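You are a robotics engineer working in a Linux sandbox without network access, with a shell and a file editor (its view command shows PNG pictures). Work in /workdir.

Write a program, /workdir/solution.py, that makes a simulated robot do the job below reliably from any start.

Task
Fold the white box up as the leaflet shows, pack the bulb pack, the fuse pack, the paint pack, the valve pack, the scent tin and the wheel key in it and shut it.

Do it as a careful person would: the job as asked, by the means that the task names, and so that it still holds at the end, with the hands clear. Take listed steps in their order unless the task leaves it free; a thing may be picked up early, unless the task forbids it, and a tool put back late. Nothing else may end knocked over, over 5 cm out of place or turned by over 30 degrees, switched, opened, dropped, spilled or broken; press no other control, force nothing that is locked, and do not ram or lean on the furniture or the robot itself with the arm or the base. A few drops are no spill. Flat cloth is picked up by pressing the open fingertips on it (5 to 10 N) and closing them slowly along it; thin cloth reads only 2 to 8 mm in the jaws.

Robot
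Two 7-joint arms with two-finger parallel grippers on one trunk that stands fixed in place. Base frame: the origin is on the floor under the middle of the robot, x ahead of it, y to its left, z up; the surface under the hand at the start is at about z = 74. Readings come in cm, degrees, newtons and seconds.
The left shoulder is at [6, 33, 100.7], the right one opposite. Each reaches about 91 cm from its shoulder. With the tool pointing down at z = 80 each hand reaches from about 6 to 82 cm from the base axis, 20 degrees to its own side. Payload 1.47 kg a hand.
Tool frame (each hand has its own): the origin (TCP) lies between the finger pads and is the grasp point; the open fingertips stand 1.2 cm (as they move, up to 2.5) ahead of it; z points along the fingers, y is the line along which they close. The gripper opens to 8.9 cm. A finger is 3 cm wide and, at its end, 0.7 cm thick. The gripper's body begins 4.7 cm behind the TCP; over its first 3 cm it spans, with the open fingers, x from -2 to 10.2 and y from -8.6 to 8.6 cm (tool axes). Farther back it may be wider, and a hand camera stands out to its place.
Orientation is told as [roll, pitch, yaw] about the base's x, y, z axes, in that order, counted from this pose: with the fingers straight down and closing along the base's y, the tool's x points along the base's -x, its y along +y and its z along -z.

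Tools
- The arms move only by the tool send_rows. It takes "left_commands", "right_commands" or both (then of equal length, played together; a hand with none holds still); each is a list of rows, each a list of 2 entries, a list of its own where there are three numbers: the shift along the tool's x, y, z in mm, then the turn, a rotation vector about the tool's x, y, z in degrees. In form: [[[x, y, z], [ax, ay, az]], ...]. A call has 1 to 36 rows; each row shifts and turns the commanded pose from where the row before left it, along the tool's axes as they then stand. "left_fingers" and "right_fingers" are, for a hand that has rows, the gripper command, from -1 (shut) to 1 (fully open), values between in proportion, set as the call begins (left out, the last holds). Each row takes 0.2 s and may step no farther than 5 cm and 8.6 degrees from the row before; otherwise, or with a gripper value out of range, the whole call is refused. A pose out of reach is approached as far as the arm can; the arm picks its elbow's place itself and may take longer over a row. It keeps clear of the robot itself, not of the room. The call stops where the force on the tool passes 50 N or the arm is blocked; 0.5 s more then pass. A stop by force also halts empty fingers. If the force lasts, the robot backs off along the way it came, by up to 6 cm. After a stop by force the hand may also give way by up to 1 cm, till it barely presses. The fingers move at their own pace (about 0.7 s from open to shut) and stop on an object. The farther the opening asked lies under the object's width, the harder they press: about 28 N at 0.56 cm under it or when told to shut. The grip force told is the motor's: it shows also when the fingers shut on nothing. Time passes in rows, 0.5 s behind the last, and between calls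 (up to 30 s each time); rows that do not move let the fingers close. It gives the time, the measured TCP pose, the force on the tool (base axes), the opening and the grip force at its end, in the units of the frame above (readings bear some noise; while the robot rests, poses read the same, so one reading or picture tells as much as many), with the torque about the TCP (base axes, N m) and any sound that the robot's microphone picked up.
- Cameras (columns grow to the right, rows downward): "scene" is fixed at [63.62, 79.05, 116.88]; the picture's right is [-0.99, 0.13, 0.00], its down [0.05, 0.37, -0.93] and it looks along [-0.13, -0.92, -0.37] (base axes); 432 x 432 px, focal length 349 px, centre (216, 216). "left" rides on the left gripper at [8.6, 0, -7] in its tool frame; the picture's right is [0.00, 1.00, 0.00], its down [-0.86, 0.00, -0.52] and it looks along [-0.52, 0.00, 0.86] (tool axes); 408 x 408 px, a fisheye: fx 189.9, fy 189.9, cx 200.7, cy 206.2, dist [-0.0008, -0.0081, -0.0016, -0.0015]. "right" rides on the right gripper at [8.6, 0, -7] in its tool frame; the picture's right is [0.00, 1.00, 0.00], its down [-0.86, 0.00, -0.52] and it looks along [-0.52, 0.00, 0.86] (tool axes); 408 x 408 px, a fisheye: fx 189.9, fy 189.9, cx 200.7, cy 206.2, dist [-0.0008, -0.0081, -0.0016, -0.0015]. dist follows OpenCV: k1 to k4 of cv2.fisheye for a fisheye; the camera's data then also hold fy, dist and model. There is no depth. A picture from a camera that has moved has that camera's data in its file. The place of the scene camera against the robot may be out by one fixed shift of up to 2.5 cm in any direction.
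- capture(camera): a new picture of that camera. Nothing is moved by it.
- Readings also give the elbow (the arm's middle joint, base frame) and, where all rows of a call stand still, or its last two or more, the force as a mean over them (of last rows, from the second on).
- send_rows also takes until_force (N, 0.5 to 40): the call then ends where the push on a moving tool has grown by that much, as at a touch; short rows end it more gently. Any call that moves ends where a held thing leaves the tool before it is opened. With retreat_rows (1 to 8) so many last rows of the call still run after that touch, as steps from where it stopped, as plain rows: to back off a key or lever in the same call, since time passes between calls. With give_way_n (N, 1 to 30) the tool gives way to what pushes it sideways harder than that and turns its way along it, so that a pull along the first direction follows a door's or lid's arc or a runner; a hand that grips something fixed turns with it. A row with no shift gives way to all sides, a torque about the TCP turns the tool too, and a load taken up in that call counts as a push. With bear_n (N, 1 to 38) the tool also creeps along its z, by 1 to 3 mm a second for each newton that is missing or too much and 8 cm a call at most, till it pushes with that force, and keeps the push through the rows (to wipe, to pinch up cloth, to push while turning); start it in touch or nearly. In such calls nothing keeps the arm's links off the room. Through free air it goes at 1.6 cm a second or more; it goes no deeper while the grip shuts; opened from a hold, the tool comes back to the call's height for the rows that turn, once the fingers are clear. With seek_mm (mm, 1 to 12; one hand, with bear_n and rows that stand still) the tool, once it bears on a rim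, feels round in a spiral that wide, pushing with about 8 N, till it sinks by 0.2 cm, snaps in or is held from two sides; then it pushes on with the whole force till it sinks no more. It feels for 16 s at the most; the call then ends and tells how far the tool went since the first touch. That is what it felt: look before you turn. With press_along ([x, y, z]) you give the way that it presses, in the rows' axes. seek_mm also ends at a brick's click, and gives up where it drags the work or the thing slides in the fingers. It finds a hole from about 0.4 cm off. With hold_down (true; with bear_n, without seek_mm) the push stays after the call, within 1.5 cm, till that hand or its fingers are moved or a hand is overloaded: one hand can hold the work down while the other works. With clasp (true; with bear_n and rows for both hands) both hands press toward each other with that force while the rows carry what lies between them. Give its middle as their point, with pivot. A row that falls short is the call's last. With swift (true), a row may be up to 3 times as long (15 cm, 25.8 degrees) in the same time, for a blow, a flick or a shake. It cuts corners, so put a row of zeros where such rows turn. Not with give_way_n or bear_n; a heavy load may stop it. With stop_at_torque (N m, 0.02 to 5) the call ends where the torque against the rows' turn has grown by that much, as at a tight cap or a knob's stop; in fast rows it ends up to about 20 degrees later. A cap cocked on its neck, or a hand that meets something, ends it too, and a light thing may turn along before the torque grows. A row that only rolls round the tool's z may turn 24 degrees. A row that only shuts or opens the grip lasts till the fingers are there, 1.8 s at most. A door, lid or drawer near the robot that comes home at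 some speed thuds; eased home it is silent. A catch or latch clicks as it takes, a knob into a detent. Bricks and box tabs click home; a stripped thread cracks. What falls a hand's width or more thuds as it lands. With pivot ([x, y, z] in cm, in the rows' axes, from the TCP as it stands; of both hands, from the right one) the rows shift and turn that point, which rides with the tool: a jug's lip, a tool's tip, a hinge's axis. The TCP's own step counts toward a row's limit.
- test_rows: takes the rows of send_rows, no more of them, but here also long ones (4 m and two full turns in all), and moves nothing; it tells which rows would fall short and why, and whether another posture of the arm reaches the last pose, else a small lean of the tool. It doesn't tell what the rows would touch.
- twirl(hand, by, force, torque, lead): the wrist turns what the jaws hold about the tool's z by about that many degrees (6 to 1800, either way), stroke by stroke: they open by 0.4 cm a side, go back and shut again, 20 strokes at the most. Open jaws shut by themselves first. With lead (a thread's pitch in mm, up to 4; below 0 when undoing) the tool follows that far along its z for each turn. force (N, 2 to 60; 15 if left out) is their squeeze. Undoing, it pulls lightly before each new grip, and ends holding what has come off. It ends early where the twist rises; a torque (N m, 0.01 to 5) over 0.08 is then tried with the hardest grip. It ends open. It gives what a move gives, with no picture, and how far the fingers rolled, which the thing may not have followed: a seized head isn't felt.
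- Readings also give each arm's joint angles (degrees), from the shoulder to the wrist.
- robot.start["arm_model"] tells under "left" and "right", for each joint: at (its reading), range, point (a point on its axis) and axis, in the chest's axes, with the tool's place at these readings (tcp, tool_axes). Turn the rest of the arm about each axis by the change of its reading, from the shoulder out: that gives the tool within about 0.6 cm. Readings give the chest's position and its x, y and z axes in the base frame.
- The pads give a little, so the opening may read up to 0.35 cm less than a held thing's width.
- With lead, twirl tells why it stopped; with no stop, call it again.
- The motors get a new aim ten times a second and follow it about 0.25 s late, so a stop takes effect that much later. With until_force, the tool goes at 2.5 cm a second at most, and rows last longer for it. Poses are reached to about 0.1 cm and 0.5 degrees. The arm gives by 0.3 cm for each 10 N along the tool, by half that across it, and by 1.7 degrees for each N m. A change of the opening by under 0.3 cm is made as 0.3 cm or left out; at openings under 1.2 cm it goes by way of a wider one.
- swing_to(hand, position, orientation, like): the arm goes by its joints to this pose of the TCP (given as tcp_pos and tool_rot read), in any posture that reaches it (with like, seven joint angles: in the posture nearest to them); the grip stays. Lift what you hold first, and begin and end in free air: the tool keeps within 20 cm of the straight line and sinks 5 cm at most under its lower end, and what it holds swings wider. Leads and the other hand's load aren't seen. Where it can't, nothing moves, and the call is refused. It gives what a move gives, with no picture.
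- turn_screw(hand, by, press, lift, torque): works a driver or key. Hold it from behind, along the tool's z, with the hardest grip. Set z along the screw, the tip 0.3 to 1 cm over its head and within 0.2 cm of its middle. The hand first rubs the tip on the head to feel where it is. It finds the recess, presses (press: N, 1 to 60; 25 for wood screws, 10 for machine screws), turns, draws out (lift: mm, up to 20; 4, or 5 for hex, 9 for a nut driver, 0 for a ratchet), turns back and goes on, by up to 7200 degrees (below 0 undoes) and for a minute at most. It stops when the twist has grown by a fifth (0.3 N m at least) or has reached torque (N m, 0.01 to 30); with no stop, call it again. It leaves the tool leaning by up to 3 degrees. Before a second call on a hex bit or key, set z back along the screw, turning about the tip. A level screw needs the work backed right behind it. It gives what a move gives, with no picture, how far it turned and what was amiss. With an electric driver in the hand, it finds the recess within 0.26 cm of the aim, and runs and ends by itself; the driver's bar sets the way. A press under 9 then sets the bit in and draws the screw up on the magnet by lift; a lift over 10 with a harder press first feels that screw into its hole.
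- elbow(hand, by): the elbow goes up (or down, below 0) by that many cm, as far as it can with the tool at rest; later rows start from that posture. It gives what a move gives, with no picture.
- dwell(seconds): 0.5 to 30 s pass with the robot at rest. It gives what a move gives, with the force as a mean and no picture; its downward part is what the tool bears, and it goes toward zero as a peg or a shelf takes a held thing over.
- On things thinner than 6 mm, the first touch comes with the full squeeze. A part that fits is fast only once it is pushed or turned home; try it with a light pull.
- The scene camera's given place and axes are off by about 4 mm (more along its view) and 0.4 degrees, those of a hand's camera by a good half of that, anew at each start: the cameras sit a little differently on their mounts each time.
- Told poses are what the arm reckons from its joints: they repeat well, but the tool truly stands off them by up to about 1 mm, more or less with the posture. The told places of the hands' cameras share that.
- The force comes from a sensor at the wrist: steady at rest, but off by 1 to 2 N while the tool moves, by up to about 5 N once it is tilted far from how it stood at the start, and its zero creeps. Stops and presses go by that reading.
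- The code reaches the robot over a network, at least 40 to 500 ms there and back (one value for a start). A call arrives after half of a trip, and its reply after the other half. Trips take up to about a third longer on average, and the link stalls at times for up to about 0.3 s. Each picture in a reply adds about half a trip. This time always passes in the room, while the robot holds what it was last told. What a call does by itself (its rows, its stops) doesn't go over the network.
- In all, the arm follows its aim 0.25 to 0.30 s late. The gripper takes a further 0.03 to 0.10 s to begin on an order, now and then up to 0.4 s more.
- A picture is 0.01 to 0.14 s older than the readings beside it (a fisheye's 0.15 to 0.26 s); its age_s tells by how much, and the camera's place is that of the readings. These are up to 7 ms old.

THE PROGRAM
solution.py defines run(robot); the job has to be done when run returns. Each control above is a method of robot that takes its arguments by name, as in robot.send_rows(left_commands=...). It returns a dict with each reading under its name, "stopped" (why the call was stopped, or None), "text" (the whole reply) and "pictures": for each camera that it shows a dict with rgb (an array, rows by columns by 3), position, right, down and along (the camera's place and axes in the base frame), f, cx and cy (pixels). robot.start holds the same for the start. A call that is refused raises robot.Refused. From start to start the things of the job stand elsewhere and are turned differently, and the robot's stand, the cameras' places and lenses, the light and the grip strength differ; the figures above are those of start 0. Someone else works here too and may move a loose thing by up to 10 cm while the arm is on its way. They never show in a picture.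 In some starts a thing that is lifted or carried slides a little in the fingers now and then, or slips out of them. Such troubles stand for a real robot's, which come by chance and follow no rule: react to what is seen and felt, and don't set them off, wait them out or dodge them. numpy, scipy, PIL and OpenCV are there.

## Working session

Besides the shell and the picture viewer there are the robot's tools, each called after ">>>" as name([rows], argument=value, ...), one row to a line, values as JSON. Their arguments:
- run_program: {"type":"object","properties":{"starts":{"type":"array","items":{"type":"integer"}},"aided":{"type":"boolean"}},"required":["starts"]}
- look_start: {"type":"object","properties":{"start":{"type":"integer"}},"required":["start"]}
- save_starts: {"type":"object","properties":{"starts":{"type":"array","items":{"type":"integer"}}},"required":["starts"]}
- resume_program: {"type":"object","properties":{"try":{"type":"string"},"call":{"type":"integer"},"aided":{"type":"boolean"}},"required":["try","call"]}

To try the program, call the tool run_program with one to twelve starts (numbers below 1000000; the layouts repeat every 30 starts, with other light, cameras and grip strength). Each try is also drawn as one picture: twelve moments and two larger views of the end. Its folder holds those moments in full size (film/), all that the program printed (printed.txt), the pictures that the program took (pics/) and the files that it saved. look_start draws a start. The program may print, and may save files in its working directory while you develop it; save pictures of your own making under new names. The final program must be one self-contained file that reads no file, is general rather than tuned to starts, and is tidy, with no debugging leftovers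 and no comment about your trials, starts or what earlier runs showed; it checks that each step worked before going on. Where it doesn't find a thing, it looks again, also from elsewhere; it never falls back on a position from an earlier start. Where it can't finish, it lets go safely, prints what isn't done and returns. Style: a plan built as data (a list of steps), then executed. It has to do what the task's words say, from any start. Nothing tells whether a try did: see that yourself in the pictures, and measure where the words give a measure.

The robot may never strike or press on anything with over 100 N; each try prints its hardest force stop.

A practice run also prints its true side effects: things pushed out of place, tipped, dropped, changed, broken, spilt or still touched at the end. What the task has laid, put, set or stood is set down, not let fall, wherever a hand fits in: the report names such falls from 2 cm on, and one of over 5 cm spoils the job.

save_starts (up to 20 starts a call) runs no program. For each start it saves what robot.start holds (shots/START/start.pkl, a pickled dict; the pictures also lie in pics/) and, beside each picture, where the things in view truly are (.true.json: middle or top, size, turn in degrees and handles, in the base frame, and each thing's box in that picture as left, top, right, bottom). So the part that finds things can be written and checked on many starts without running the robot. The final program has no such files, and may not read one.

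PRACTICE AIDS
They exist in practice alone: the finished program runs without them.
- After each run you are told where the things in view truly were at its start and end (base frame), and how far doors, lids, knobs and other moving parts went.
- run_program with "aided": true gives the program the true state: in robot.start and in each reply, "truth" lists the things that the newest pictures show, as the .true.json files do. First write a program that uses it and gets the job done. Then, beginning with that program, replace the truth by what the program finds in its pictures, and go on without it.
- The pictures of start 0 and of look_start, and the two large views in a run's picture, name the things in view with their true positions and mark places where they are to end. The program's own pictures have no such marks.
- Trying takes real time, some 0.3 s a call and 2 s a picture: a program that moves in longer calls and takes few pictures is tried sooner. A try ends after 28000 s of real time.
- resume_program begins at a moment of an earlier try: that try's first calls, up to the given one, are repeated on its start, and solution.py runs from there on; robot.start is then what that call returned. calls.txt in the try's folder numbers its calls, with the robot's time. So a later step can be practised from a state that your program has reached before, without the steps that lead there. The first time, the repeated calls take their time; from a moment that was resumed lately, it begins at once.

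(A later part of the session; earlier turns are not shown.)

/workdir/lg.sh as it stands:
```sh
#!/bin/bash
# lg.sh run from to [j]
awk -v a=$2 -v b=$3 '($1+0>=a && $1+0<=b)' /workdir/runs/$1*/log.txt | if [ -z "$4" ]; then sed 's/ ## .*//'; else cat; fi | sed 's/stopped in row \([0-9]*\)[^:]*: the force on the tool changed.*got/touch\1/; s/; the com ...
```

```bash
cd /workdir && cat src/e_rig.py src/c_vision.py; cat dev_tail.py
```

```text
# ---------------------------------------------------------------- moving the arms

DOWN = np.diag([-1.0, 1.0, -1.0])
REACH = 2.48                                   # of the shut fingertips, ahead of the TCP
TIP = (0, 0, REACH)                            # spots on the shut fingertips, in tool axes
CAMERA_EDGE, BACK_EDGE = (1.48, 0, REACH), (-1.48, 0, REACH)
REAR_FACE, FORE_FACE = (0, -0.52, REACH), (0, 0.52, REACH)
REST, PLAIN = vec(46, 22, TABLE + 31), [15, 0, 0, 120, 0, 60, 0]       # a resting hand's place and joint angles


def shoulder(hand):
    return vec(6, 33 * SIGN[hand], 100.7)


def slack(hand, pose):
    """How much farther the arm could stretch."""
    point, along = pose[0], pose[1][:, 2]
    back = shoulder(hand) - point + 24.7 * along
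    return 64.9 - norm(back - 7.6 * unit(back - (back @ along) * along))


def within_reach(hand, pose):
    """The pose, leant toward the shoulder as far as it takes to reach it."""
    axis = heading(bearing(shoulder(hand) - pose[0]) + 90)
    poses = [(pose[0], spin(axis * lean) @ pose[1]) for lean in range(0, 40, 3)]
    return next((leant for leant in poses if slack(hand, leant) > 1.5), poses[-1])


def tip_ahead(gap):
    """How far the fingertips stand ahead of the TCP at this opening."""
    return np.sqrt(30.25 - (gap / 2 - 0.895) ** 2) - 2.95


def lowest_spot(rot):
    return (*(vec(1.48, 0.52) * np.clip(-20 * rot[2, :2], -1, 1)), REACH)


def raised(pose, by):
    return pose[0] + Z * by, pose[1]


def wrist_angles(hand, pose):
    """A pose's lean as a rotation vector, and its camera's bearing counted from the wrist's stop."""
    point, rot = pose
    axis = np.cross(rot[:, 2], Z)
    lean = unit(axis) * np.degrees(np.arctan2(norm(axis), -rot[2, 2]))
    arm = bearing(point - 20 * rot[:, 2] - shoulder(hand))
    return lean, arm + wrap(bearing(spin(-lean) @ rot[:, 0]) - arm)


def leg(hand, start, end, step, angle):
    """Poses, one for each row, that lead straight from start to end."""
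    (lean0, camera0), (lean1, camera1) = wrist_angles(hand, start), wrist_angles(hand, end)
    if norm(turn(start[1], end[1])) < 20:
        camera1 = camera0 + wrap(camera1 - camera0)
    rows = max(norm(end[0] - start[0]) / step, (norm(lean1 - lean0) + abs(camera1 - camera0)) / angle, 0.5)
    return [(start[0] + (end[0] - start[0]) * t,
             spin(lean0 + (lean1 - lean0) * t) @ tool(camera0 + (camera1 - camera0) * t))
            for t in np.linspace(0, 1, int(np.ceil(rows - 1e-6)) + 1)[1:]]


class Rig:
    """The two arms. A pose is the TCP's position and the tool's axes, in the base frame."""

    def __init__(self, robot):
        self.robot, self.reading = robot, robot.start
        self.aim = {hand: self.pose(hand) for hand in SIGN}
        self.trail = {hand: [] for hand in SIGN}               # the way each hand came
        self.pushes = {}                                       # what the hands that hold something down press with
        self.mounts = {hand: np.zeros(6) for hand in SIGN}
        self.clicks = 0                                        # heard so far

    def pose(self, hand):
        rot = Rotation.from_euler('xyz', self.reading[hand + '_tool_rot'], degrees=True).as_matrix()
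        return vec(*self.reading[hand + '_tcp_pos']), rot @ DOWN

    def force(self, hand):
        return vec(*self.reading[hand + '_contact_force'])

    def gap(self, hand):
        return self.reading[hand + '_finger_gap']

    def gripping(self, hand, newtons=1.5):
        return self.reading[hand + '_grip_force'] > newtons and 'left the tool' not in self.reading['text']

    def shot(self, hand):
        picture = self.robot.capture(camera=hand)['pictures'][hand]
        return Shot(hand, picture, self.gap(hand), self.mounts[hand])

    def wait(self, seconds):
        self.reading = self.robot.dwell(seconds=seconds)

    def play(self, paths, gap, touch):
        """One call. Returns whether the paths were followed to their ends."""
        order = {} if touch is None else {'until_force': touch}
        for hand, path in paths.items():
            order[hand + '_commands'] = [[(10 * (q - p) @ rot).tolist(), turn(rot, then).tolist()]
                                         for (p, rot), (q, then) in zip([self.aim[hand]] + path, path)]
            if gap is not None:
                order[hand + '_fingers'] = float(np.clip(gap / 4.44 - 1, -1, 1))
        try:
            self.reading = self.robot.send_rows(**order)
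        except self.robot.Refused as refusal:
            raise Trouble(f'a move was refused: {refusal}')
        text, stopped = self.reading['text'], self.reading['stopped']
        short = 'out of reach' in text or 'would meet' in text
        self.clicks += text.count('click')
        for hand, path in paths.items():
            self.aim[hand] = self.pose(hand) if stopped or short else path[-1]
            last = np.argmin([norm(p - self.aim[hand][0]) for p, _ in path]) if stopped or short else len(path)
            self.trail[hand] += path[:last]
            self.pushes.pop(hand, None)
        eased = [hand for hand, (newtons, zero) in self.pushes.items()
                 if stopped and (self.force(hand) - zero)[2] < newtons / 3]        # a stop takes both hands' push off
        self.aim.update({hand: self.pose(hand) for hand in SIGN if hand in eased or f'({hand} hand)' in text})
        if short:
            raise Trouble('a pose is out of reach')
        if stopped and 'left the tool' not in text and 'as much as was asked' not in text:
            raise Trouble(f'the arm was stopped: {stopped}')
        for hand in eased:
            self.bear(hand, *self.pushes[hand])
        return not stopped

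    def move(self, ways, gap=None, step=4.0, angle=8.0, still=0, touch=None):
        """Take each hand through its poses. Returns False if a touch or a thing leaving the grip ended it."""
        paths = {}
        for hand, way in ways.items():
            paths[hand] = [self.aim[hand]]
            for pose in way or [self.aim[hand]]:
                paths[hand] += leg(hand, paths[hand][-1], pose, step, angle)
        count = max(map(len, paths.values())) + still
        paths = {hand: path + path[-1:] * (count - len(path)) for hand, path in paths.items()}
        return all(self.play({hand: path[i:i + 36] for hand, path in paths.items()}, gap, touch)
                   for i in range(1, count, 36))

    def go(self, hand, *way, **options):
        return self.move({hand: way}, **options)

    def over(self, hand, goal, height):
        """The way to a pose that keeps the TCP at least this high above the table until it is over the goal."""
        return [within_reach(hand, raised(pose, max(0, TABLE + height - pose[0][2])))
                for pose in (self.aim[hand], goal)] + [goal]

    def bear(self, hand, newtons, zero):
        """Shift the aim of a touching hand till it presses straight down with this force."""
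        for _ in range(4):
            excess = self.force(hand) - zero - Z * newtons
            if norm(excess) < 0.15 * newtons + 1:
                break
            point, rot = self.aim[hand]
            out = unit((point - shoulder(hand)) * (1, 1, 0))
            shift = excess * (0.035, 0.035, 0.05) + 0.02 * (out * excess[2] + Z * (out @ excess))
            self.go(hand, (point + shift, rot), step=0.5)
        self.pushes[hand] = newtons, zero

    def lift_off(self, *hands, by=8):
        """Take the push off straight upward, so that nothing is dragged along."""
        self.move({hand: [raised(self.pose(hand), 0.1), raised(self.pose(hand), by)] for hand in hands})
        self.trail.update({hand: [] for hand in hands})

    def pressing(self, hand):
        return hand in self.pushes or self.force(hand)[2] > 8

    def back_out(self, hand, height):
        """Leave the way the hand came, as far as the first place at this height."""
        if self.pressing(hand):
            return self.lift_off(hand)
        way = self.trail[hand][::-1]
        clear = [i for i, (point, _) in enumerate(way) if point[2] > TABLE + height - 0.5]
        self.go(hand, *way[:clear[0] + 1 if clear else None])

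    def rest(self, hand):
        """Swing an arm into its plain posture, high above the table."""
        self.go(hand, raised(self.aim[hand], max(0, REST[2] - self.aim[hand][0][2])))
        with suppress(self.robot.Refused):
            self.reading = self.robot.swing_to(hand=hand, position=(REST * (1, SIGN[hand], 1)).tolist(),
                                               orientation=[0, 0, 180], like=PLAIN)
        self.aim[hand], self.trail[hand] = self.pose(hand), []

    def untwist(self, *hands):
        """An arm twists at the shoulder over many moves; left so, it runs into its stops."""
        for hand in hands:
            if abs(self.reading[hand + '_joint angles'][2]) > 15:
                self.rest(hand)

# ---------------------------------------------------------------- pictures

WOOD = vec(144, 112, 75)
GLARE = 0.3                                    # pixels by which white card looks larger than it is
CELL = 0.5                                     # the map of the table top
MAP_X, MAP_Y = np.arange(20, 110, CELL), np.arange(-80, 80, CELL)
MAP = np.stack([*np.meshgrid(MAP_X, MAP_Y, indexing='ij'), np.full((len(MAP_X), len(MAP_Y)), TABLE)], -1)


def cells(points):
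    """Map column and row of points, as OpenCV draws them."""
    return np.stack([points[..., 1] - MAP_Y[0], points[..., 0] - MAP_X[0]], -1) / CELL


def pick(image, uv, order=1):
    return map_coordinates(image, [uv[..., 1], uv[..., 0]], order=order, mode='constant')


class Shot:
    """A picture from a hand's camera, with what is needed to measure in it."""

    def __init__(self, hand, picture, gap, mount):
        self.hand = hand
        self.told = vec(*picture['position']), np.array([picture[k] for k in ('right', 'down', 'along')], float)
        self.focal = vec(picture['f'], picture.get('fy', picture['f']))
        self.middle = vec(picture['cx'], picture['cy']) - 0.5
        self.lens = np.r_[np.asarray(picture.get('dist', np.zeros(4)), float)[::-1], 1.0]
        self.remount(mount)
        self.rgb = cv2.GaussianBlur(np.asarray(picture['rgb'], np.float32), (0, 0), 0.6)
        red, green, blue = np.moveaxis(self.rgb, -1, 0)
        self.light = np.log(green + 20)
        self.warmth = (red - blue) / (red + blue + 20)
        rows, columns = np.indices(red.shape)
        off = (np.stack([columns, rows], -1) - self.middle) / self.focal * 190
        fingers = np.abs(np.abs(off[..., 0]) - 8.4 * gap) < 22 + 1.5 * gap + np.clip(off[..., 1] - 50, 0, 50) * 1.7
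        hand_itself = (off[..., 1] > 100) | (fingers & (off[..., 1] > 12))
        self.usable = ((np.hypot(off[..., 0], off[..., 1]) < 196) & ~hand_itself).astype(np.float32)
        warm = (self.usable > 0) & (self.warmth > 0.17) & (self.warmth < 0.45) & (red > 1.1 * green)
        tone = np.log(self.rgb + 8)
        tone -= np.median(tone[warm], 0) if warm.sum() > 3000 else np.log(WOOD + 8)
        self.bright = tone[..., 1]             # brightness, redness and blueness beside the wood's
        self.red, self.blue = tone[..., 0] - self.bright, tone[..., 2] - self.bright
        self.wood = (np.abs(self.blue + 0.02) < 0.2) & (np.abs(self.red + 0.55 * self.blue) < 0.12)

    def remount(self, mount):
        """Correct the told place of the camera by a shift and a turn in its own axes."""
        self.eye, self.axes = self.told[0] + mount[:3] @ self.told[1], spin(mount[3:]) @ self.told[1]

    def project(self, points):
        q = (points - self.eye) @ self.axes.T
        r = np.hypot(q[..., 0], q[..., 1]) + 1e-9
        angle = np.minimum(np.arctan2(r, q[..., 2]), 1.4)
        return self.middle + self.focal * q[..., :2] * (angle * np.polyval(self.lens, angle ** 2) / r)[..., None]

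    def on_plane(self, uv, z):
        flat = (np.asarray(uv, float) - self.middle) / self.focal
        angle = radius = np.minimum(np.linalg.norm(flat, axis=-1, keepdims=True), 1.2)
        for _ in range(4):
            angle = radius / np.polyval(self.lens, angle ** 2)
        ray = np.concatenate([unit(flat) * np.sin(angle), np.cos(angle)], -1) @ self.axes
        return self.eye + ray * (z - self.eye[2]) / np.minimum(ray[..., 2:], -1e-3)

    def from_above(self):
        """Maps of the table's plane: where it shows bare wood, and where something white."""
        uv = self.project(MAP)
        seen = pick(self.usable, uv, 0) > 0
        wood, blue, bright = (pick(np.float32(image), uv) for image in (self.wood, self.blue, self.bright))
        return seen & (wood > 0.5), seen & (blue > 0.22) & (blue < 0.55) & (bright > 0.1)

    def edge_strength(self, uv, normal, offsets, faint=0.15):
        """How much each place along the normals looks like an edge of card, from 0 to 1; a faint step gives half."""
        places = uv[:, None] + normal[:, None] * offsets[:, None]
        step = normal[:, None] * 0.9
        light, warmth = (pick(image, places + step) - pick(image, places - step)
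                         for image in (self.light, self.warmth))
        raw = np.maximum(0.6 * np.abs(light) + 1.5 * np.where((warmth > 0) | (light > 0), warmth, 0), 0)
        return raw / (raw + faint)


# ---------------------------------------------------------------- finding the box

def outline_in(shot, box):
    """The outline points that a picture shows: their numbers, which face is seen, pixels and normals."""
    rots, shifts = box.frames()
    rot = rots[OWNER]
    point, along, outward = (np.einsum('nij,nj->ni', rot, v) for v in (POINT, ALONG, OUTWARD))
    point += shifts[OWNER]
    face = np.sign(np.sum((shot.eye - point) * rot[:, :, 2], 1))
    point += HALF * face[:, None] * rot[:, :, 2]
    uv = shot.project(point)
    folded = vec(*(box.folds[n] for n in NAMES))[CREASE] > 40
    shown = (pick(shot.usable, uv, 0) > 0) & ((CREASE < 0) | (folded & (face < 0)))
    for i, panel in enumerate(PANELS.values()):
        start, eye = (point - shifts[i]) @ rots[i], (shot.eye - shifts[i]) @ rots[i]
        share = (HALF - start[:, 2]) / (eye[2] - start[:, 2] + 1e-9)
        crossing = (start + share[:, None] * (eye - start))[:, :2]
        corners = cv2.convexHull(np.float32(panel.outline))[:, 0]
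        sides = np.roll(corners, -1, 0) - corners
        inside = np.all((crossing[:, None] - corners) * unit(sides[:, ::-1] * (-1, 1)) @ vec(1, 1) > -0.1, 1)
        shown &= ~(inside & (share > 0.005) & (share < 1) & (OWNER != i))
    run = shot.project(point + 0.2 * along) - uv
    shown &= np.linalg.norm(run, axis=1) > 0.3
    normal = unit(run[:, ::-1] * (1, -1))
    normal *= np.where(np.sum(normal * (shot.project(point + 0.2 * outward) - uv), 1) < 0, -1, 1)[:, None]
    return np.flatnonzero(shown), face[shown], uv[shown], normal[shown]


def edge_matches(shot, box, reach):
    """For each outline point in view, the likeliest edge within reach (pixels) and its strength."""
    index, face, uv, normal = outline_in(shot, box)
    offsets = np.linspace(-reach, reach, int(8 * reach) + 1)
    strength = shot.edge_strength(uv, normal, offsets)
    best = np.argmax(strength * (1 - 0.25 * (offsets / reach) ** 2), 1)
    return index, face, uv + normal * (offsets[best, None] - GLARE), normal, strength[np.arange(len(best)), best]


def agreement(shots, box, reach=1.5):
    """The share of the outline in view that has an edge under it."""
    strength = np.concatenate([edge_matches(shot, box, reach)[4] for shot in shots])
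    return float(np.sum(strength > 0.45) / (len(strength) + 10))


def fit_box(shots, box, free=(), mounts=None, reaches=(6, 3, 2)):
    """Lay the outline on the pictures' edges. Named folds and the cameras' mounts may be fitted too."""
    hands = sorted(mounts or ())
    slack = np.r_[[10, 10, 30], np.full(len(free), 8.0), np.tile([0.2] * 3 + [0.25] * 3, len(hands))]

    def trial(change):
        for shot in shots if hands else ():
            shot.remount(mounts[shot.hand] + change[3 + len(free):].reshape(-1, 6)[hands.index(shot.hand)])
        return box.moved(*change[:3], {n: box.folds[n] + d for n, d in zip(free, change[3:])})

    def misfit(change, matches):
        rots, shifts = trial(change).frames()
        parts = []
        for shot, (index, face, target, normal, strength) in zip(shots, matches):
            point = np.einsum('nij,nj->ni', rots[OWNER[index]], POINT[index] + np.outer(face, Z) * HALF)
            error = np.sum((shot.project(point + shifts[OWNER[index]]) - target) * normal, 1)
            parts.append(np.sign(error) * np.sqrt(np.log1p(error ** 2)) * np.clip(3 * strength - 1, 0, 1))
        return np.concatenate(parts + [change / slack])

    change = np.zeros(len(slack))
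    for reach in reaches:
        matches = [edge_matches(shot, trial(change), reach) for shot in shots]
        change = least_squares(misfit, change, args=(matches,), x_scale=slack, max_nfev=15).x
    box = trial(change)
    for hand, delta in zip(hands, change[3 + len(free):].reshape(-1, 6)):
        mounts[hand] = mounts[hand] + delta
    return box


def read_folds(shots, box, names, steepest=STEEPEST):
    """The box with one fold, or two in a row, set to the angles that fit the pictures best."""
    def score(angles, blur):
        trial, total = box.moved(folds=dict(zip(names, angles))), 0.0
        for shot in shots:
            index, _, uv, normal = outline_in(shot, trial)
            strength = shot.edge_strength(uv, normal, np.arange(-blur, blur + 0.1, 0.6), 0.07).max(1)
            total += np.sum(strength[CREASE[index] != NAMES.index(names[0])] - 0.45)
        return total

    step, blur = (2.0, 0.6) if len(names) == 1 else (6.0, 1.8)
    best = max(product(*(np.arange(0, steepest, step) for _ in names)), key=lambda t: score(t, blur))
    best = max(product(*(t + np.arange(-4, 5) for t in best)), key=lambda t: score(t, 0.6))
    return box.moved(folds=dict(zip(names, best)))


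def search_box(shot, box, turns, edge):
    """Find the box anywhere on the table by its white shape, trying it turned by each of the angles."""
    bare, white = shot.from_above()
    pad = 70
    evidence = np.pad((np.float32(white) - np.float32(bare)) * (MAP[..., 0] > edge), pad)
    found = []
    for angle in turns:
        trial, shape = box.moved(dturn=angle), np.zeros((2 * pad + 1, 2 * pad + 1), np.uint8)
        for corners in trial.corners():
            rise = np.minimum((corners[:, 2:] - TABLE) / (shot.eye[2] - TABLE), 0.6)
            shadow = shot.eye + (corners - shot.eye) / (1 - rise)
            cv2.fillPoly(shape, [np.int32(np.round(cells(shadow) - cells(box.centre) + pad))], 1)
        template = 2 * np.float32(shape) - cv2.dilate(shape, np.ones((11, 11), np.uint8))
        _, best, _, (column, row) = cv2.minMaxLoc(cv2.matchTemplate(evidence, template, cv2.TM_CCORR))
        found.append((best, angle, MAP[row, column] - box.centre))
    _, angle, shift = max(found, key=lambda f: f[0])
    return box.moved(shift[0], shift[1], angle)


def table_edge(shots):
    """The x of the table's near edge, from pictures taken above the table; None if they don't show it."""
    xs, starts = np.arange(20, 60, 0.1), []
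    for shot in shots:
        uv = shot.project(np.stack(np.broadcast_arrays(xs, shot.eye[1] + np.arange(-24, 25)[:, None], TABLE), -1))
        seen, wood = (np.uint8(pick(np.float32(image), uv) > 0.5) for image in (shot.usable, shot.wood))
        wood = cv2.morphologyEx(wood & seen, cv2.MORPH_OPEN, np.ones((1, 21), np.uint8))
        starts += [xs[i] for row, i in enumerate(np.argmax(wood, 1)) if i > 10 and seen[row, i - 10]]
    agreeing = [x for x in starts if sum(abs(x - other) < 0.3 for other in starts) >= 10]
    return float(np.median([x for x in agreeing if x < min(agreeing) + 1])) if agreeing else None


# ======================= DEV =======================
import pickle, base64, time as _time
np.set_printoptions(precision=2, suppress=True, linewidth=200)
SH = {'base': 'B', 'front wall': 'FW', 'wall top': 'WT', 'inner wall': 'IW', 'back wall': 'BW', 'lid': 'LID', 'flap': 'FL', 'far side': 'fS', 'near side': 'nS', 'far front ear': 'fFE', 'near front ear': 'nFE', 'far back ear': 'fBE', 'near back ear': 'nBE', 'far wing': 'fW', 'near wing': 'nW'}
class Spy:
    def __init__(s, robot):
        s.r, s.n, s.start, s.Refused = robot, 0, robot.start, robot.Refused
        s.T, s.fresh, s.log, s.t, s.looks = {}, {}, [], 0, []
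        s.eat(robot.start)
    def eat(s, r):
        for t in r.get('truth', []): s.T[t['name']] = t; s.fresh[t['name']] = s.n
        s.t = r.get('t', s.t)
    def __getattr__(s, name):
        def call(**kw):
            r = getattr(s.r, name)(**kw); s.n += 1; s.eat(r)
            msg = ' / '.join(l for l in r['text'].split('\n') if not l.startswith(('t:', 'left_', 'right_', 'chest', 'stops so far', 'left joints allow', 'right joints allow', 'picture')))
            if name != 'capture':
                s.log.append(f"{s.n} t={s.t:.0f} " + ' | '.join(f"{h[0]}{'*' if h + '_commands' in kw else ''} p{r[h+'_tcp_pos']} F{r[h+'_contact_force']} g{r[h+'_finger_gap']}/{r[h+'_grip_force']}" for h in SIGN) + ' ' + msg[:250] + ' ## ' + name + ' '.join(f" {h[0]}J{[round(q) for q in r[h + '_joint angles']]} E{[round(q) for q in r[h + '_elbow']]}" for h in SIGN))
                if msg and 'left the tool' not in msg and not ('until_force' in kw and ('as much as was asked' in msg or 'no touch' in msg) and ' / ' not in msg): s.note('  !! %d %s' % (s.n, msg[:200]))
            else: s.log.append(f"{s.n} capture {kw}"); s.caps.append(s.n)
            return r
        return call
    def note(s, text): s.log.append(text); s.notes.append(text)
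    notes = []; caps = []
def true_folds(spy, box):
    out = {}
    for n in NAMES[1:]:
        k = n.replace('far', 'right' if box.side > 0 else 'left').replace('near', 'left' if box.side > 0 else 'right').replace('wing', 'lid wing').replace('flap', 'lid flap')
        if 'white box ' + k in spy.T and spy.fresh['white box ' + k] >= spy.caps[-2]: out[n] = spy.T['white box ' + k]['now']
    return out
_last = {}
def changed(n, seen, true):
    old = _last.get(n, (0, 0)); new = (seen, old[1] if true is None else true)
    if abs(new[0] - old[0]) > 3 or abs(new[1] - old[1]) > 3: _last[n] = new; return True
def report(job, spy):
    b = job.box
    if b is None: return ''
    t = true_folds(spy, b); s = ''
    if 'white box' in spy.T:
        w = spy.T['white box']; e = (b.frames()[0][0] @ vec(0, 0, HALF) + b.frames()[1][0])[:2] - w['centre'][:2]; s = 'ERR%s %.1f tilt%s ' % (e, wrap(b.lid - 90 - w['yaw']), w['tilt']) if norm(e) > 0.25 or w['tilt'] else ''
    return '(%.1f %.1f %.1f) ' % (b.centre[0] - job.edge, b.centre[1], b.lid) + s + ' '.join(f"{SH[n]}={b.folds[n]:.0f}" + (f"/{t[n]:.0f}" if n in t else '') for n in NAMES if ((b.folds[n] > 3 or abs(t.get(n, 0)) > 3) and changed(n, b.folds[n], t.get(n))) or (n in ('base', 'back wall') and b.folds['base']))
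_look, _play = look, box_views
def box_views(job, *a):
    shots = _play(job, *a); job.last_shots = shots; job.last_caps = job.rig.robot.caps[-2:]; return shots
def run(robot):
    spy = Spy(robot); job = Job(spy); first = 0; states = {}; job.last_shots = []
    if RESUME:
        st = pickle.loads(base64.b64decode(RESUME)); first = st['step']
        job.edge, job.marks, job.rig.mounts, job.bare = st['edge'], st['marks'], st['mounts'], np.unpackbits(st['bare'])[:job.bare.size].reshape(job.bare.shape) > 0
        job.box = Box(*st['box']); job.things = {t[0]: Thing(*t) for t in st['things']}; job.packed = {t if isinstance(t, str) else t[0] for t in st['packed']}
    else: withdraw(job)
    def wrapped(step, number):
        def act(job, attempt):
            if number not in states and job.box:
                states[number] = dict(step=number, call=spy.n, edge=job.edge, marks=set(job.marks), mounts=dict(job.rig.mounts), bare=np.packbits(job.bare), box=(*job.box.centre[:2], job.box.lid, dict(job.box.folds)), things=[tuple(t) for t in job.things.values()], packed=list(job.packed))
            spy.log.append(f'--- {number} {step.what} #{attempt}')
            try: step.act(job, attempt)
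            except Trouble as e: spy.note(f'  TROUBLE at {spy.n}: {e}'); raise
        def observe(job):
            before = job.box; job.last_shots = []
            try: step.observe(job)
            except Trouble as e: spy.note(f'  TROUBLE (look) at {spy.n}: {e}'); raise
            finally:
                if job.last_shots and before: spy.looks.append(dict(step=number, what=step.what, caps=job.last_caps, packed=list(job.packed), call=spy.n, before=(*before.centre[:2], before.lid, dict(before.folds)), after=(*job.box.centre[:2], job.box.lid, dict(job.box.folds)), truth=true_folds(spy, job.box), T=dict(spy.T), mounts=dict(job.rig.mounts), edge=job.edge, hands=[s.hand for s in job.last_shots]))
                ag = ' ag%.2f ' % agreement(job.last_shots, job.box) if job.last_shots else ' '
                spy.note(f'[{number} c{spy.n} t{spy.t:.0f}] {step.what[:20]}{ag}' + report(job, spy) + ('' if not job.packed else ' in:' + ','.join(n[0] for n in job.packed)))
        return step._replace(act=act, observe=observe, needs=[wrapped(n, number) for n in step.needs])
    result = 'ALL DONE'
    import builtins; out = builtins.print; globals()['print'] = lambda *a: None
    try:
        for number, step in list(enumerate(PLAN))[first:STOP]:
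            if not carry_out(job, wrapped(step, number)): result = f'FAILED at {number} {step.what}'; break
        if STOP is None: withdraw(job)
    except Exception:
        import traceback; result = traceback.format_exc()
    open('notes.txt', 'w').write('\n'.join(spy.notes + [result]) + '\n'); open('log.txt', 'w').write('\n'.join(spy.log) + '\n')
    pickle.dump(dict(states=states, looks=spy.looks), open('dev.pkl', 'wb'))
    out(result, 't=%.0f' % spy.t, 'troubles', sum('TROUBLE' in n for n in spy.notes))
_confirm = confirm
def confirm(job, hand):
    expected = job.box; rig = job.rig; got = []; _shot = rig.shot
    def shot(h): got.append(_shot(h)); return got[-1]
    rig.shot = shot
    try: _confirm(job, hand)
    finally:
        del rig.shot
        if got and (expected.folds['base'] or expected.folds['back wall']):
            box = fit_box(got, expected, reaches=(8, 4, 2)); T = rig.robot.T
            rig.robot.note('   confirm c%d ag%.2f d%s %.1f' % (rig.robot.n, agreement(got, box), expected.local(box.centre)[:2], box.lid - expected.lid) + (' tilt %s lid at %s yaw %.1f BW %s LID %s' % (T['white box']['tilt'], expected.local(vec(*T['white box lid']['centre'])), wrap(T['white box']['yaw'] + 90 - expected.lid), T['white box back wall']['now'], T['white box lid']['now']) if 'white box lid' in T else ''))
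```

```bash
cd /workdir && ./lg.sh 087_start126 290 330; for s in 123 124 125 127; do echo == $s; awk '/--- 11 start the back/{p=1} /\[11 .*start the back/{p=0} p' runs/087_start$s/log.txt | sed 's/ ## .*//' | grep -v capture | tail -9 | head -4 | cut -c1-200; done; grep -h "start the back wall ag\|raise the back wall ag" runs/087_start*/notes.txt runs/084_start*/notes.txt | cut -c1-150
```

```text
290 capture {'camera': 'left'}
291 t=601 l* p[28.11, 12.2, 86.94] F[0.0, -0.3, -0.3] g0.0/20.3 | r p[41.77, -10.24, 91.0] F[0.2, -0.1, 0.3] g0.0/22.0 
292 t=603 l p[28.16, 12.21, 86.98] F[0.0, -0.3, -0.3] g0.0/21.0 | r* p[46.73, -5.52, 83.0] F[0.4, -0.2, 0.5] g0.0/21.8 
293 t=609 l p[28.16, 12.21, 86.98] F[0.1, -0.2, -0.3] g0.0/20.7 | r* p[46.72, -5.6, 76.69] F[0.5, -0.3, 0.8] g0.0/21.5 touch25
294 t=610 l p[28.13, 12.22, 86.99] F[0.0, -0.3, -0.3] g0.0/21.0 | r* p[46.69, -5.61, 76.51] F[-0.5, 1.1, 20.5] g0.0/21.7 
295 t=611 l p[28.12, 12.22, 86.99] F[0.0, -0.2, -0.4] g0.0/20.9 | r* p[46.69, -5.62, 76.49] F[-2.3, -0.7, 28.5] g0.0/21.7 
296 capture {'camera': 'left'}
297 capture {'camera': 'right'}
298 t=613 l* p[32.97, 12.26, 72.64] F[-0.3, -0.4, -0.4] g0.0/21.4 | r p[46.7, -5.62, 76.49] F[-2.5, -0.3, 28.7] g0.0/21.6 
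299 t=617 l* p[32.91, 6.62, 83.9] F[0.2, 1.8, -1.6] g0.0/20.9 | r p[46.72, -5.61, 76.49] F[-1.8, -0.4, 27.8] g0.0/21.7 
300 t=623 l p[32.88, 6.61, 83.93] F[0.3, 1.6, -0.2] g0.0/21.3 | r p[46.72, -5.62, 76.49] F[-1.9, -0.6, 28.4] g0.0/21.7 
301 t=626 l* p[27.09, 12.05, 92.99] F[0.1, -0.7, -0.7] g0.0/21.3 | r p[46.73, -5.62, 76.49] F[-1.7, -0.7, 28.3] g0.0/21.4 
302 t=628 l p[27.13, 12.05, 92.97] F[0.0, -0.2, -0.4] g0.0/20.6 | r* p[46.71, -5.62, 84.49] F[0.5, -0.2, 0.4] g0.0/21.3 
303 t=630 l* p[42.83, 19.1, 100.05] F[0.1, -0.4, -0.2] g0.0/20.8 | r* p[42.07, -10.03, 90.97] F[0.5, -0.1, 0.7] g0.0/21.4 
304 capture {'camera': 'right'}
305 capture {'camera': 'left'}
306 t=631 l* p[42.76, 19.04, 105.02] F[0.1, -0.3, -0.1] g0.0/20.7 | r p[42.06, -10.01, 90.96] F[0.3, -0.1, 0.7] g0.0/21.7 
307 t=633 l p[45.99, 21.95, 104.96] F[0.1, -0.1, 0.2] g0.0/21.5 | r p[42.06, -10.01, 90.97] F[0.3, -0.1, 0.7] g0.0/22.0 
308 t=639 l* p[47.5, 29.34, 81.9] F[0.7, -0.1, -0.2] g0.0/20.8 | r p[42.05, -10.01, 90.97] F[0.2, -0.2, 0.8] g0.0/21.4 
309 t=641 l p[47.44, 29.32, 81.87] F[0.1, -0.2, -0.6] g0.0/21.3 | r* p[46.64, -5.15, 82.95] F[0.5, -0.2, 0.9] g0.0/22.1 
310 t=646 l p[47.44, 29.32, 81.86] F[0.0, -0.2, -0.6] g0.0/20.4 | r* p[46.64, -5.17, 76.69] F[0.4, -0.2, 1.2] g0.0/22.1 touch24
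311 t=648 l p[47.42, 29.33, 81.88] F[0.0, -0.3, -0.6] g0.0/20.5 | r* p[46.63, -5.2, 76.52] F[-0.2, 1.8, 20.5] g0.0/21.5 
312 t=649 l p[47.41, 29.33, 81.88] F[0.0, -0.2, -0.6] g0.0/20.6 | r* p[46.62, -5.21, 76.5] F[-0.9, 1.3, 27.7] g0.0/21.8 
313 capture {'camera': 'left'}
314 capture {'camera': 'right'}
315 t=651 l* p[47.46, 23.06, 81.69] F[0.3, -0.2, -0.2] g0.0/20.3 | r p[46.62, -5.21, 76.5] F[0.1, 0.9, 27.5] g0.0/22.0 
316 t=656 l* p[47.71, 0.48, 96.42] F[0.2, 0.6, 0.0] g0.0/20.5 | r p[46.63, -5.22, 76.5] F[0.3, 1.0, 27.6] g0.0/21.4 
317 t=667 l p[47.7, 0.51, 96.46] F[0.2, 0.4, 0.0] g0.0/20.5 | r p[46.63, -5.23, 76.5] F[0.2, 0.9, 27.4] g0.0/21.4 
318 t=669 l* p[47.42, 27.39, 88.84] F[0.7, -0.2, -0.3] g0.0/20.9 | r p[46.63, -5.24, 76.5] F[-0.1, 0.0, 28.0] g0.0/21.6 
319 t=671 l p[47.5, 27.4, 88.83] F[0.3, -0.1, -0.4] g0.0/20.7 | r* p[46.62, -5.28, 84.48] F[0.6, -0.1, 0.9] g0.0/22.0 
320 t=675 l* p[42.91, 18.96, 99.96] F[0.4, 0.0, -0.2] g0.0/20.6 | r* p[41.98, -10.08, 91.02] F[0.5, 0.1, 0.9] g0.0/21.5 
321 capture {'camera': 'right'}
322 capture {'camera': 'left'}
323 t=681 l* p[43.64, 25.85, 99.97] F[0.4, -0.4, -0.2] g0.0/21.2 | r* p[42.83, -18.49, 91.05] F[0.5, -0.1, 0.9] g0.0/21.7 
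324 capture {'camera': 'right'}
325 capture {'camera': 'left'}
326 t=688 l* p[43.8, 14.51, 99.97] F[0.3, -0.1, 0.2] g0.0/20.7 | r* p[42.82, -7.18, 90.98] F[0.4, 0.0, 1.0] g0.0/21.8 
327 capture {'camera': 'right'}
328 capture {'camera': 'left'}
329 t=690 l p[43.8, 14.51, 99.97] F[0.4, -0.1, -0.1] g0.0/20.8 | r* p[42.81, -7.22, 105.03] F[0.3, 0.1, 0.8] g0.0/21.8 
330 t=691 l p[43.81, 14.5, 99.97] F[0.2, -0.1, 0.4] g0.0/21.0 | r p[46.0, -22.03, 105.05] F[0.6, 0.0, 0.9] g0.0/21.5 
== 123
281 t=633 l p[33.07, 11.86, 86.91] F[-0.3, -0.8, 0.0] g0.0/21.0 | r* p[51.46, -5.64, 76.49] F[-2.4, 0.5, 27.4] g0.0/22.4 
284 t=636 l* p[37.92, 11.87, 72.52] F[-0.2, -0.9, 0.1] g0.0/20.3 | r p[51.46, -5.64, 76.49] F[-2.7, 0.6, 27.8] g0.0/22.4 
285 t=640 l* p[37.89, 6.26, 83.85] F[-1.2, 0.8, -0.8] g0.0/20.7 | r p[51.47, -5.64, 76.49] F[-2.3, 0.7, 27.0] g0.0/22.5 
286 t=646 l p[37.88, 6.23, 83.86] F[-0.4, 0.9, -0.1] g0.0/20.6 | r p[51.48, -5.64, 76.49] F[-2.3, 0.6, 27.1] g0.0/22.2 
== 124
239 t=527 l p[22.94, 11.12, 87.09] F[0.2, 0.2, -0.1] g0.0/19.0 | r* p[41.2, -6.71, 76.55] F[-2.4, -0.1, 29.1] g0.0/20.2 
242 t=530 l* p[27.68, 11.15, 72.7] F[-1.7, 0.0, -0.1] g0.0/18.8 | r p[41.21, -6.71, 76.55] F[-2.1, 0.4, 28.8] g0.0/20.2 
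243 t=534 l* p[27.65, 5.45, 84.01] F[-0.2, 1.7, -0.8] g0.0/18.5 | r p[41.22, -6.71, 76.55] F[-2.3, -0.2, 29.0] g0.0/20.8 
244 t=540 l p[27.64, 5.48, 83.99] F[-0.2, 1.7, -0.3] g0.0/18.9 | r p[41.22, -6.71, 76.55] F[-0.9, -0.4, 28.8] g0.0/21.1 
== 125
287 t=634 l p[23.41, 12.02, 86.92] F[-0.2, 0.0, -0.3] g0.0/22.1 | r* p[41.58, -5.92, 76.52] F[-0.5, 1.0, 28.1] g0.0/21.4 
290 t=637 l* p[28.17, 11.98, 72.54] F[0.1, -0.1, -0.5] g0.0/22.1 | r p[41.58, -5.92, 76.52] F[-0.5, 1.6, 28.5] g0.0/21.4 
291 t=642 l* p[28.12, 6.32, 83.79] F[-1.3, 2.3, -0.3] g0.0/22.7 | r p[41.59, -5.92, 76.52] F[-0.2, 1.2, 28.1] g0.0/21.3 
292 t=647 l p[28.09, 6.35, 83.79] F[0.0, 1.7, -1.0] g0.0/22.2 | r p[41.6, -5.93, 76.52] F[-0.2, 1.1, 28.5] g0.0/21.8 
== 127
320 t=702 l p[23.0, 11.05, 86.91] F[0.5, 0.0, 0.6] g0.0/21.5 | r* p[41.23, -6.76, 76.52] F[-1.7, -0.7, 24.7] g0.0/23.0 
323 t=705 l* p[27.81, 11.03, 72.53] F[0.5, -0.3, 0.3] g0.0/20.7 | r p[41.24, -6.76, 76.52] F[-1.7, 0.0, 24.0] g0.0/22.7 
324 t=709 l* p[27.75, 5.38, 83.82] F[-0.6, 1.4, 0.0] g0.0/21.0 | r p[41.25, -6.76, 76.52] F[-1.6, -0.6, 24.1] g0.0/22.1 
325 t=715 l p[27.75, 5.33, 83.84] F[0.6, 1.4, 0.9] g0.0/20.4 | r p[41.26, -6.76, 76.52] F[-1.4, -0.6, 24.2] g0.0/21.7 
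[11 c293 t658] start the back wall ag0.55 (6.1 -8.1 90.2) BW=23/24
[11 c308 t701] raise the back wall ag0.57 (6.1 -8.2 90.1) BW=41
[16 c417 t986] raise the back wall ag0.61 (11.5 -9.2 90.1) ERR[ 0.17 -0.19] 0.1 tilt0 BW=42
[11 c251 t551] start the back wall ag0.55 (5.9 -9.1 89.9) BW=23/23
[11 c267 t595] raise the back wall ag0.60 (5.9 -9.2 89.9) BW=40
[16 c361 t835] raise the back wall ag0.61 (11.4 -9.2 89.7) BW=42 nBE=85/85
[11 c299 t661] start the back wall ag0.64 (6.2 -8.3 89.5) BW=23/23
[11 c316 t707] raise the back wall ag0.64 (6.3 -8.3 89.3) BW=40 fBE=85
[16 c422 t988] raise the back wall ag0.63 (11.4 -9.0 89.9) BW=42
[11 c307 t633] start the back wall ag0.59 (6.4 -8.0 450.2) BW=28 nBE=77/81
[11 c330 t691] raise the back wall ag0.56 (6.4 -8.1 450.3) BW=29/5 LID=0/33
[11 c351 t752] raise the back wall ag0.56 (6.4 -8.1 450.2) 
[11 c374 t816] raise the back wall ag0.54 (6.4 -8.1 450.1) 
[11 c394 t860] raise the back wall ag0.56 (6.3 -8.1 450.1) 
[11 c332 t728] start the back wall ag0.64 (6.1 -9.1 89.8) BW=23/24
[11 c348 t775] raise the back wall ag0.65 (6.0 -9.1 89.8) BW=40 fBE=85
[16 c452 t1052] raise the back wall ag0.67 (11.7 -9.0 89.7) BW=43
[11 c256 t545] start the back wall ag0.59 (6.0 -9.2 89.8) BW=23/23
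[11 c271 t586] raise the back wall ag0.60 (5.9 -9.2 89.6) BW=41 fBE=83
[16 c365 t827] raise the back wall ag0.66 (11.4 -9.0 90.0) BW=42
[11 c342 t700] start the back wall ag0.62 (6.0 -9.0 89.9) BW=23/23
[11 c357 t740] raise the back wall ag0.65 (6.0 -9.1 89.9) BW=40 nBE=83/85
[16 c453 t982] raise the back wall ag0.68 (11.4 -9.1 89.7) BW=42
[11 c257 t557] start the back wall ag0.60 (5.9 -9.1 90.0) BW=23/24
[11 c273 t600] raise the back wall ag0.62 (5.9 -9.1 89.9) BW=40 fBE=84
[16 c371 t847] raise the back wall ag0.62 (11.5 -9.0 89.8) BW=42
[11 c298 t632] start the back wall ag0.62 (6.4 -7.8 89.4) BW=24/22
[11 c313 t672] raise the back wall ag0.62 (6.3 -7.9 89.4) BW=42
[16 c419 t930] raise the back wall ag0.64 (11.6 -9.1 90.3) BW=44 nW=90/90
[11 c285 t665] start the back wall ag0.64 (6.5 -8.1 89.6) BW=24/24
[11 c302 t714] raise the back wall ag0.64 (6.4 -8.1 89.6) BW=41 fBE=85 nBE=85/85
[16 c408 t1003] raise the back wall ag0.64 (11.4 -9.0 90.3) BW=43
[11 c279 t592] start the back wall ag0.81 (6.2 8.0 270.4) BW=23/23 fBE=82
[11 c296 t639] raise the back wall ag0.82 (6.2 8.0 270.4) BW=41/41 fBE=86
[16 c401 t903] raise the back wall ag0.77 (11.5 9.0 -90.0) BW=43 nBE=87/85
[11 c258 t542] start the back wall ag0.73 (6.2 9.2 -89.9) BW=23
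[11 c276 t590] raise the back wall ag0.75 (6.2 9.2 -89.9) BW=41/41
[16 c370 t827] raise the back wall ag0.73 (11.7 8.9 -89.8) BW=43 nBE=86/85
[11 c300 t638] start the back wall ag0.62 (6.3 -9.2 89.7) BW=25/20 LID=0/6
[11 c318 t685] raise the back wall ag0.61 (6.3 -9.2 89.6) BW=42
[11 c282 t579] start the back wall ag0.60 (6.3 -8.0 90.5) BW=23/23
[11 c297 t619] raise the back wall ag0.63 (6.3 -8.1 90.4) BW=40
[16 c468 t1021] raise the back wall ag0.66 (11.5 -9.2 90.1) BW=43 fBE=85
[11 c274 t574] start the back wall ag0.62 (6.1 -7.9 449.0) BW=24/23
[11 c289 t614] raise the back wall ag0.63 (6.0 -8.0 449.0) BW=41 nBE=84/85
[11 c281 t586] start the back wall ag0.63 (6.0 -8.1 89.9) BW=23/24
[11 c296 t626] raise the back wall ag0.63 (6.0 -8.2 89.8) BW=40 fBE=84 nBE=85/85
[11 c282 t587] start the back wall ag0.65 (5.8 -8.2 89.9) BW=25/22
[11 c299 t630] raise the back wall ag0.65 (5.8 -8.2 89.8) BW=42 LID=0/5 nBE=83/85
[16 c408 t887] raise the back wall ag0.69 (11.5 -9.0 89.9) BW=45
[11 c319 t688] start the back wall ag0.61 (6.3 -8.8 450.4) BW=23/23
[11 c336 t734] raise the back wall ag0.63 (6.2 -8.8 450.4) BW=40 fBE=84
[16 c434 t984] raise the back wall ag0.62 (11.4 -9.1 89.9) BW=42 FL=45/44 nW=85/90
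[11 c246 t525] start the back wall ag0.60 (6.0 -8.3 449.5) BW=23/23
[11 c261 t566] raise the back wall ag0.61 (6.0 -8.4 449.4) BW=40 nBE=85/85
[11 c279 t577] start the back wall ag0.74 (6.2 8.2 269.9) BW=25/21
[11 c294 t618] raise the back wall ag0.75 (6.1 8.3 270.0) BW=42
```

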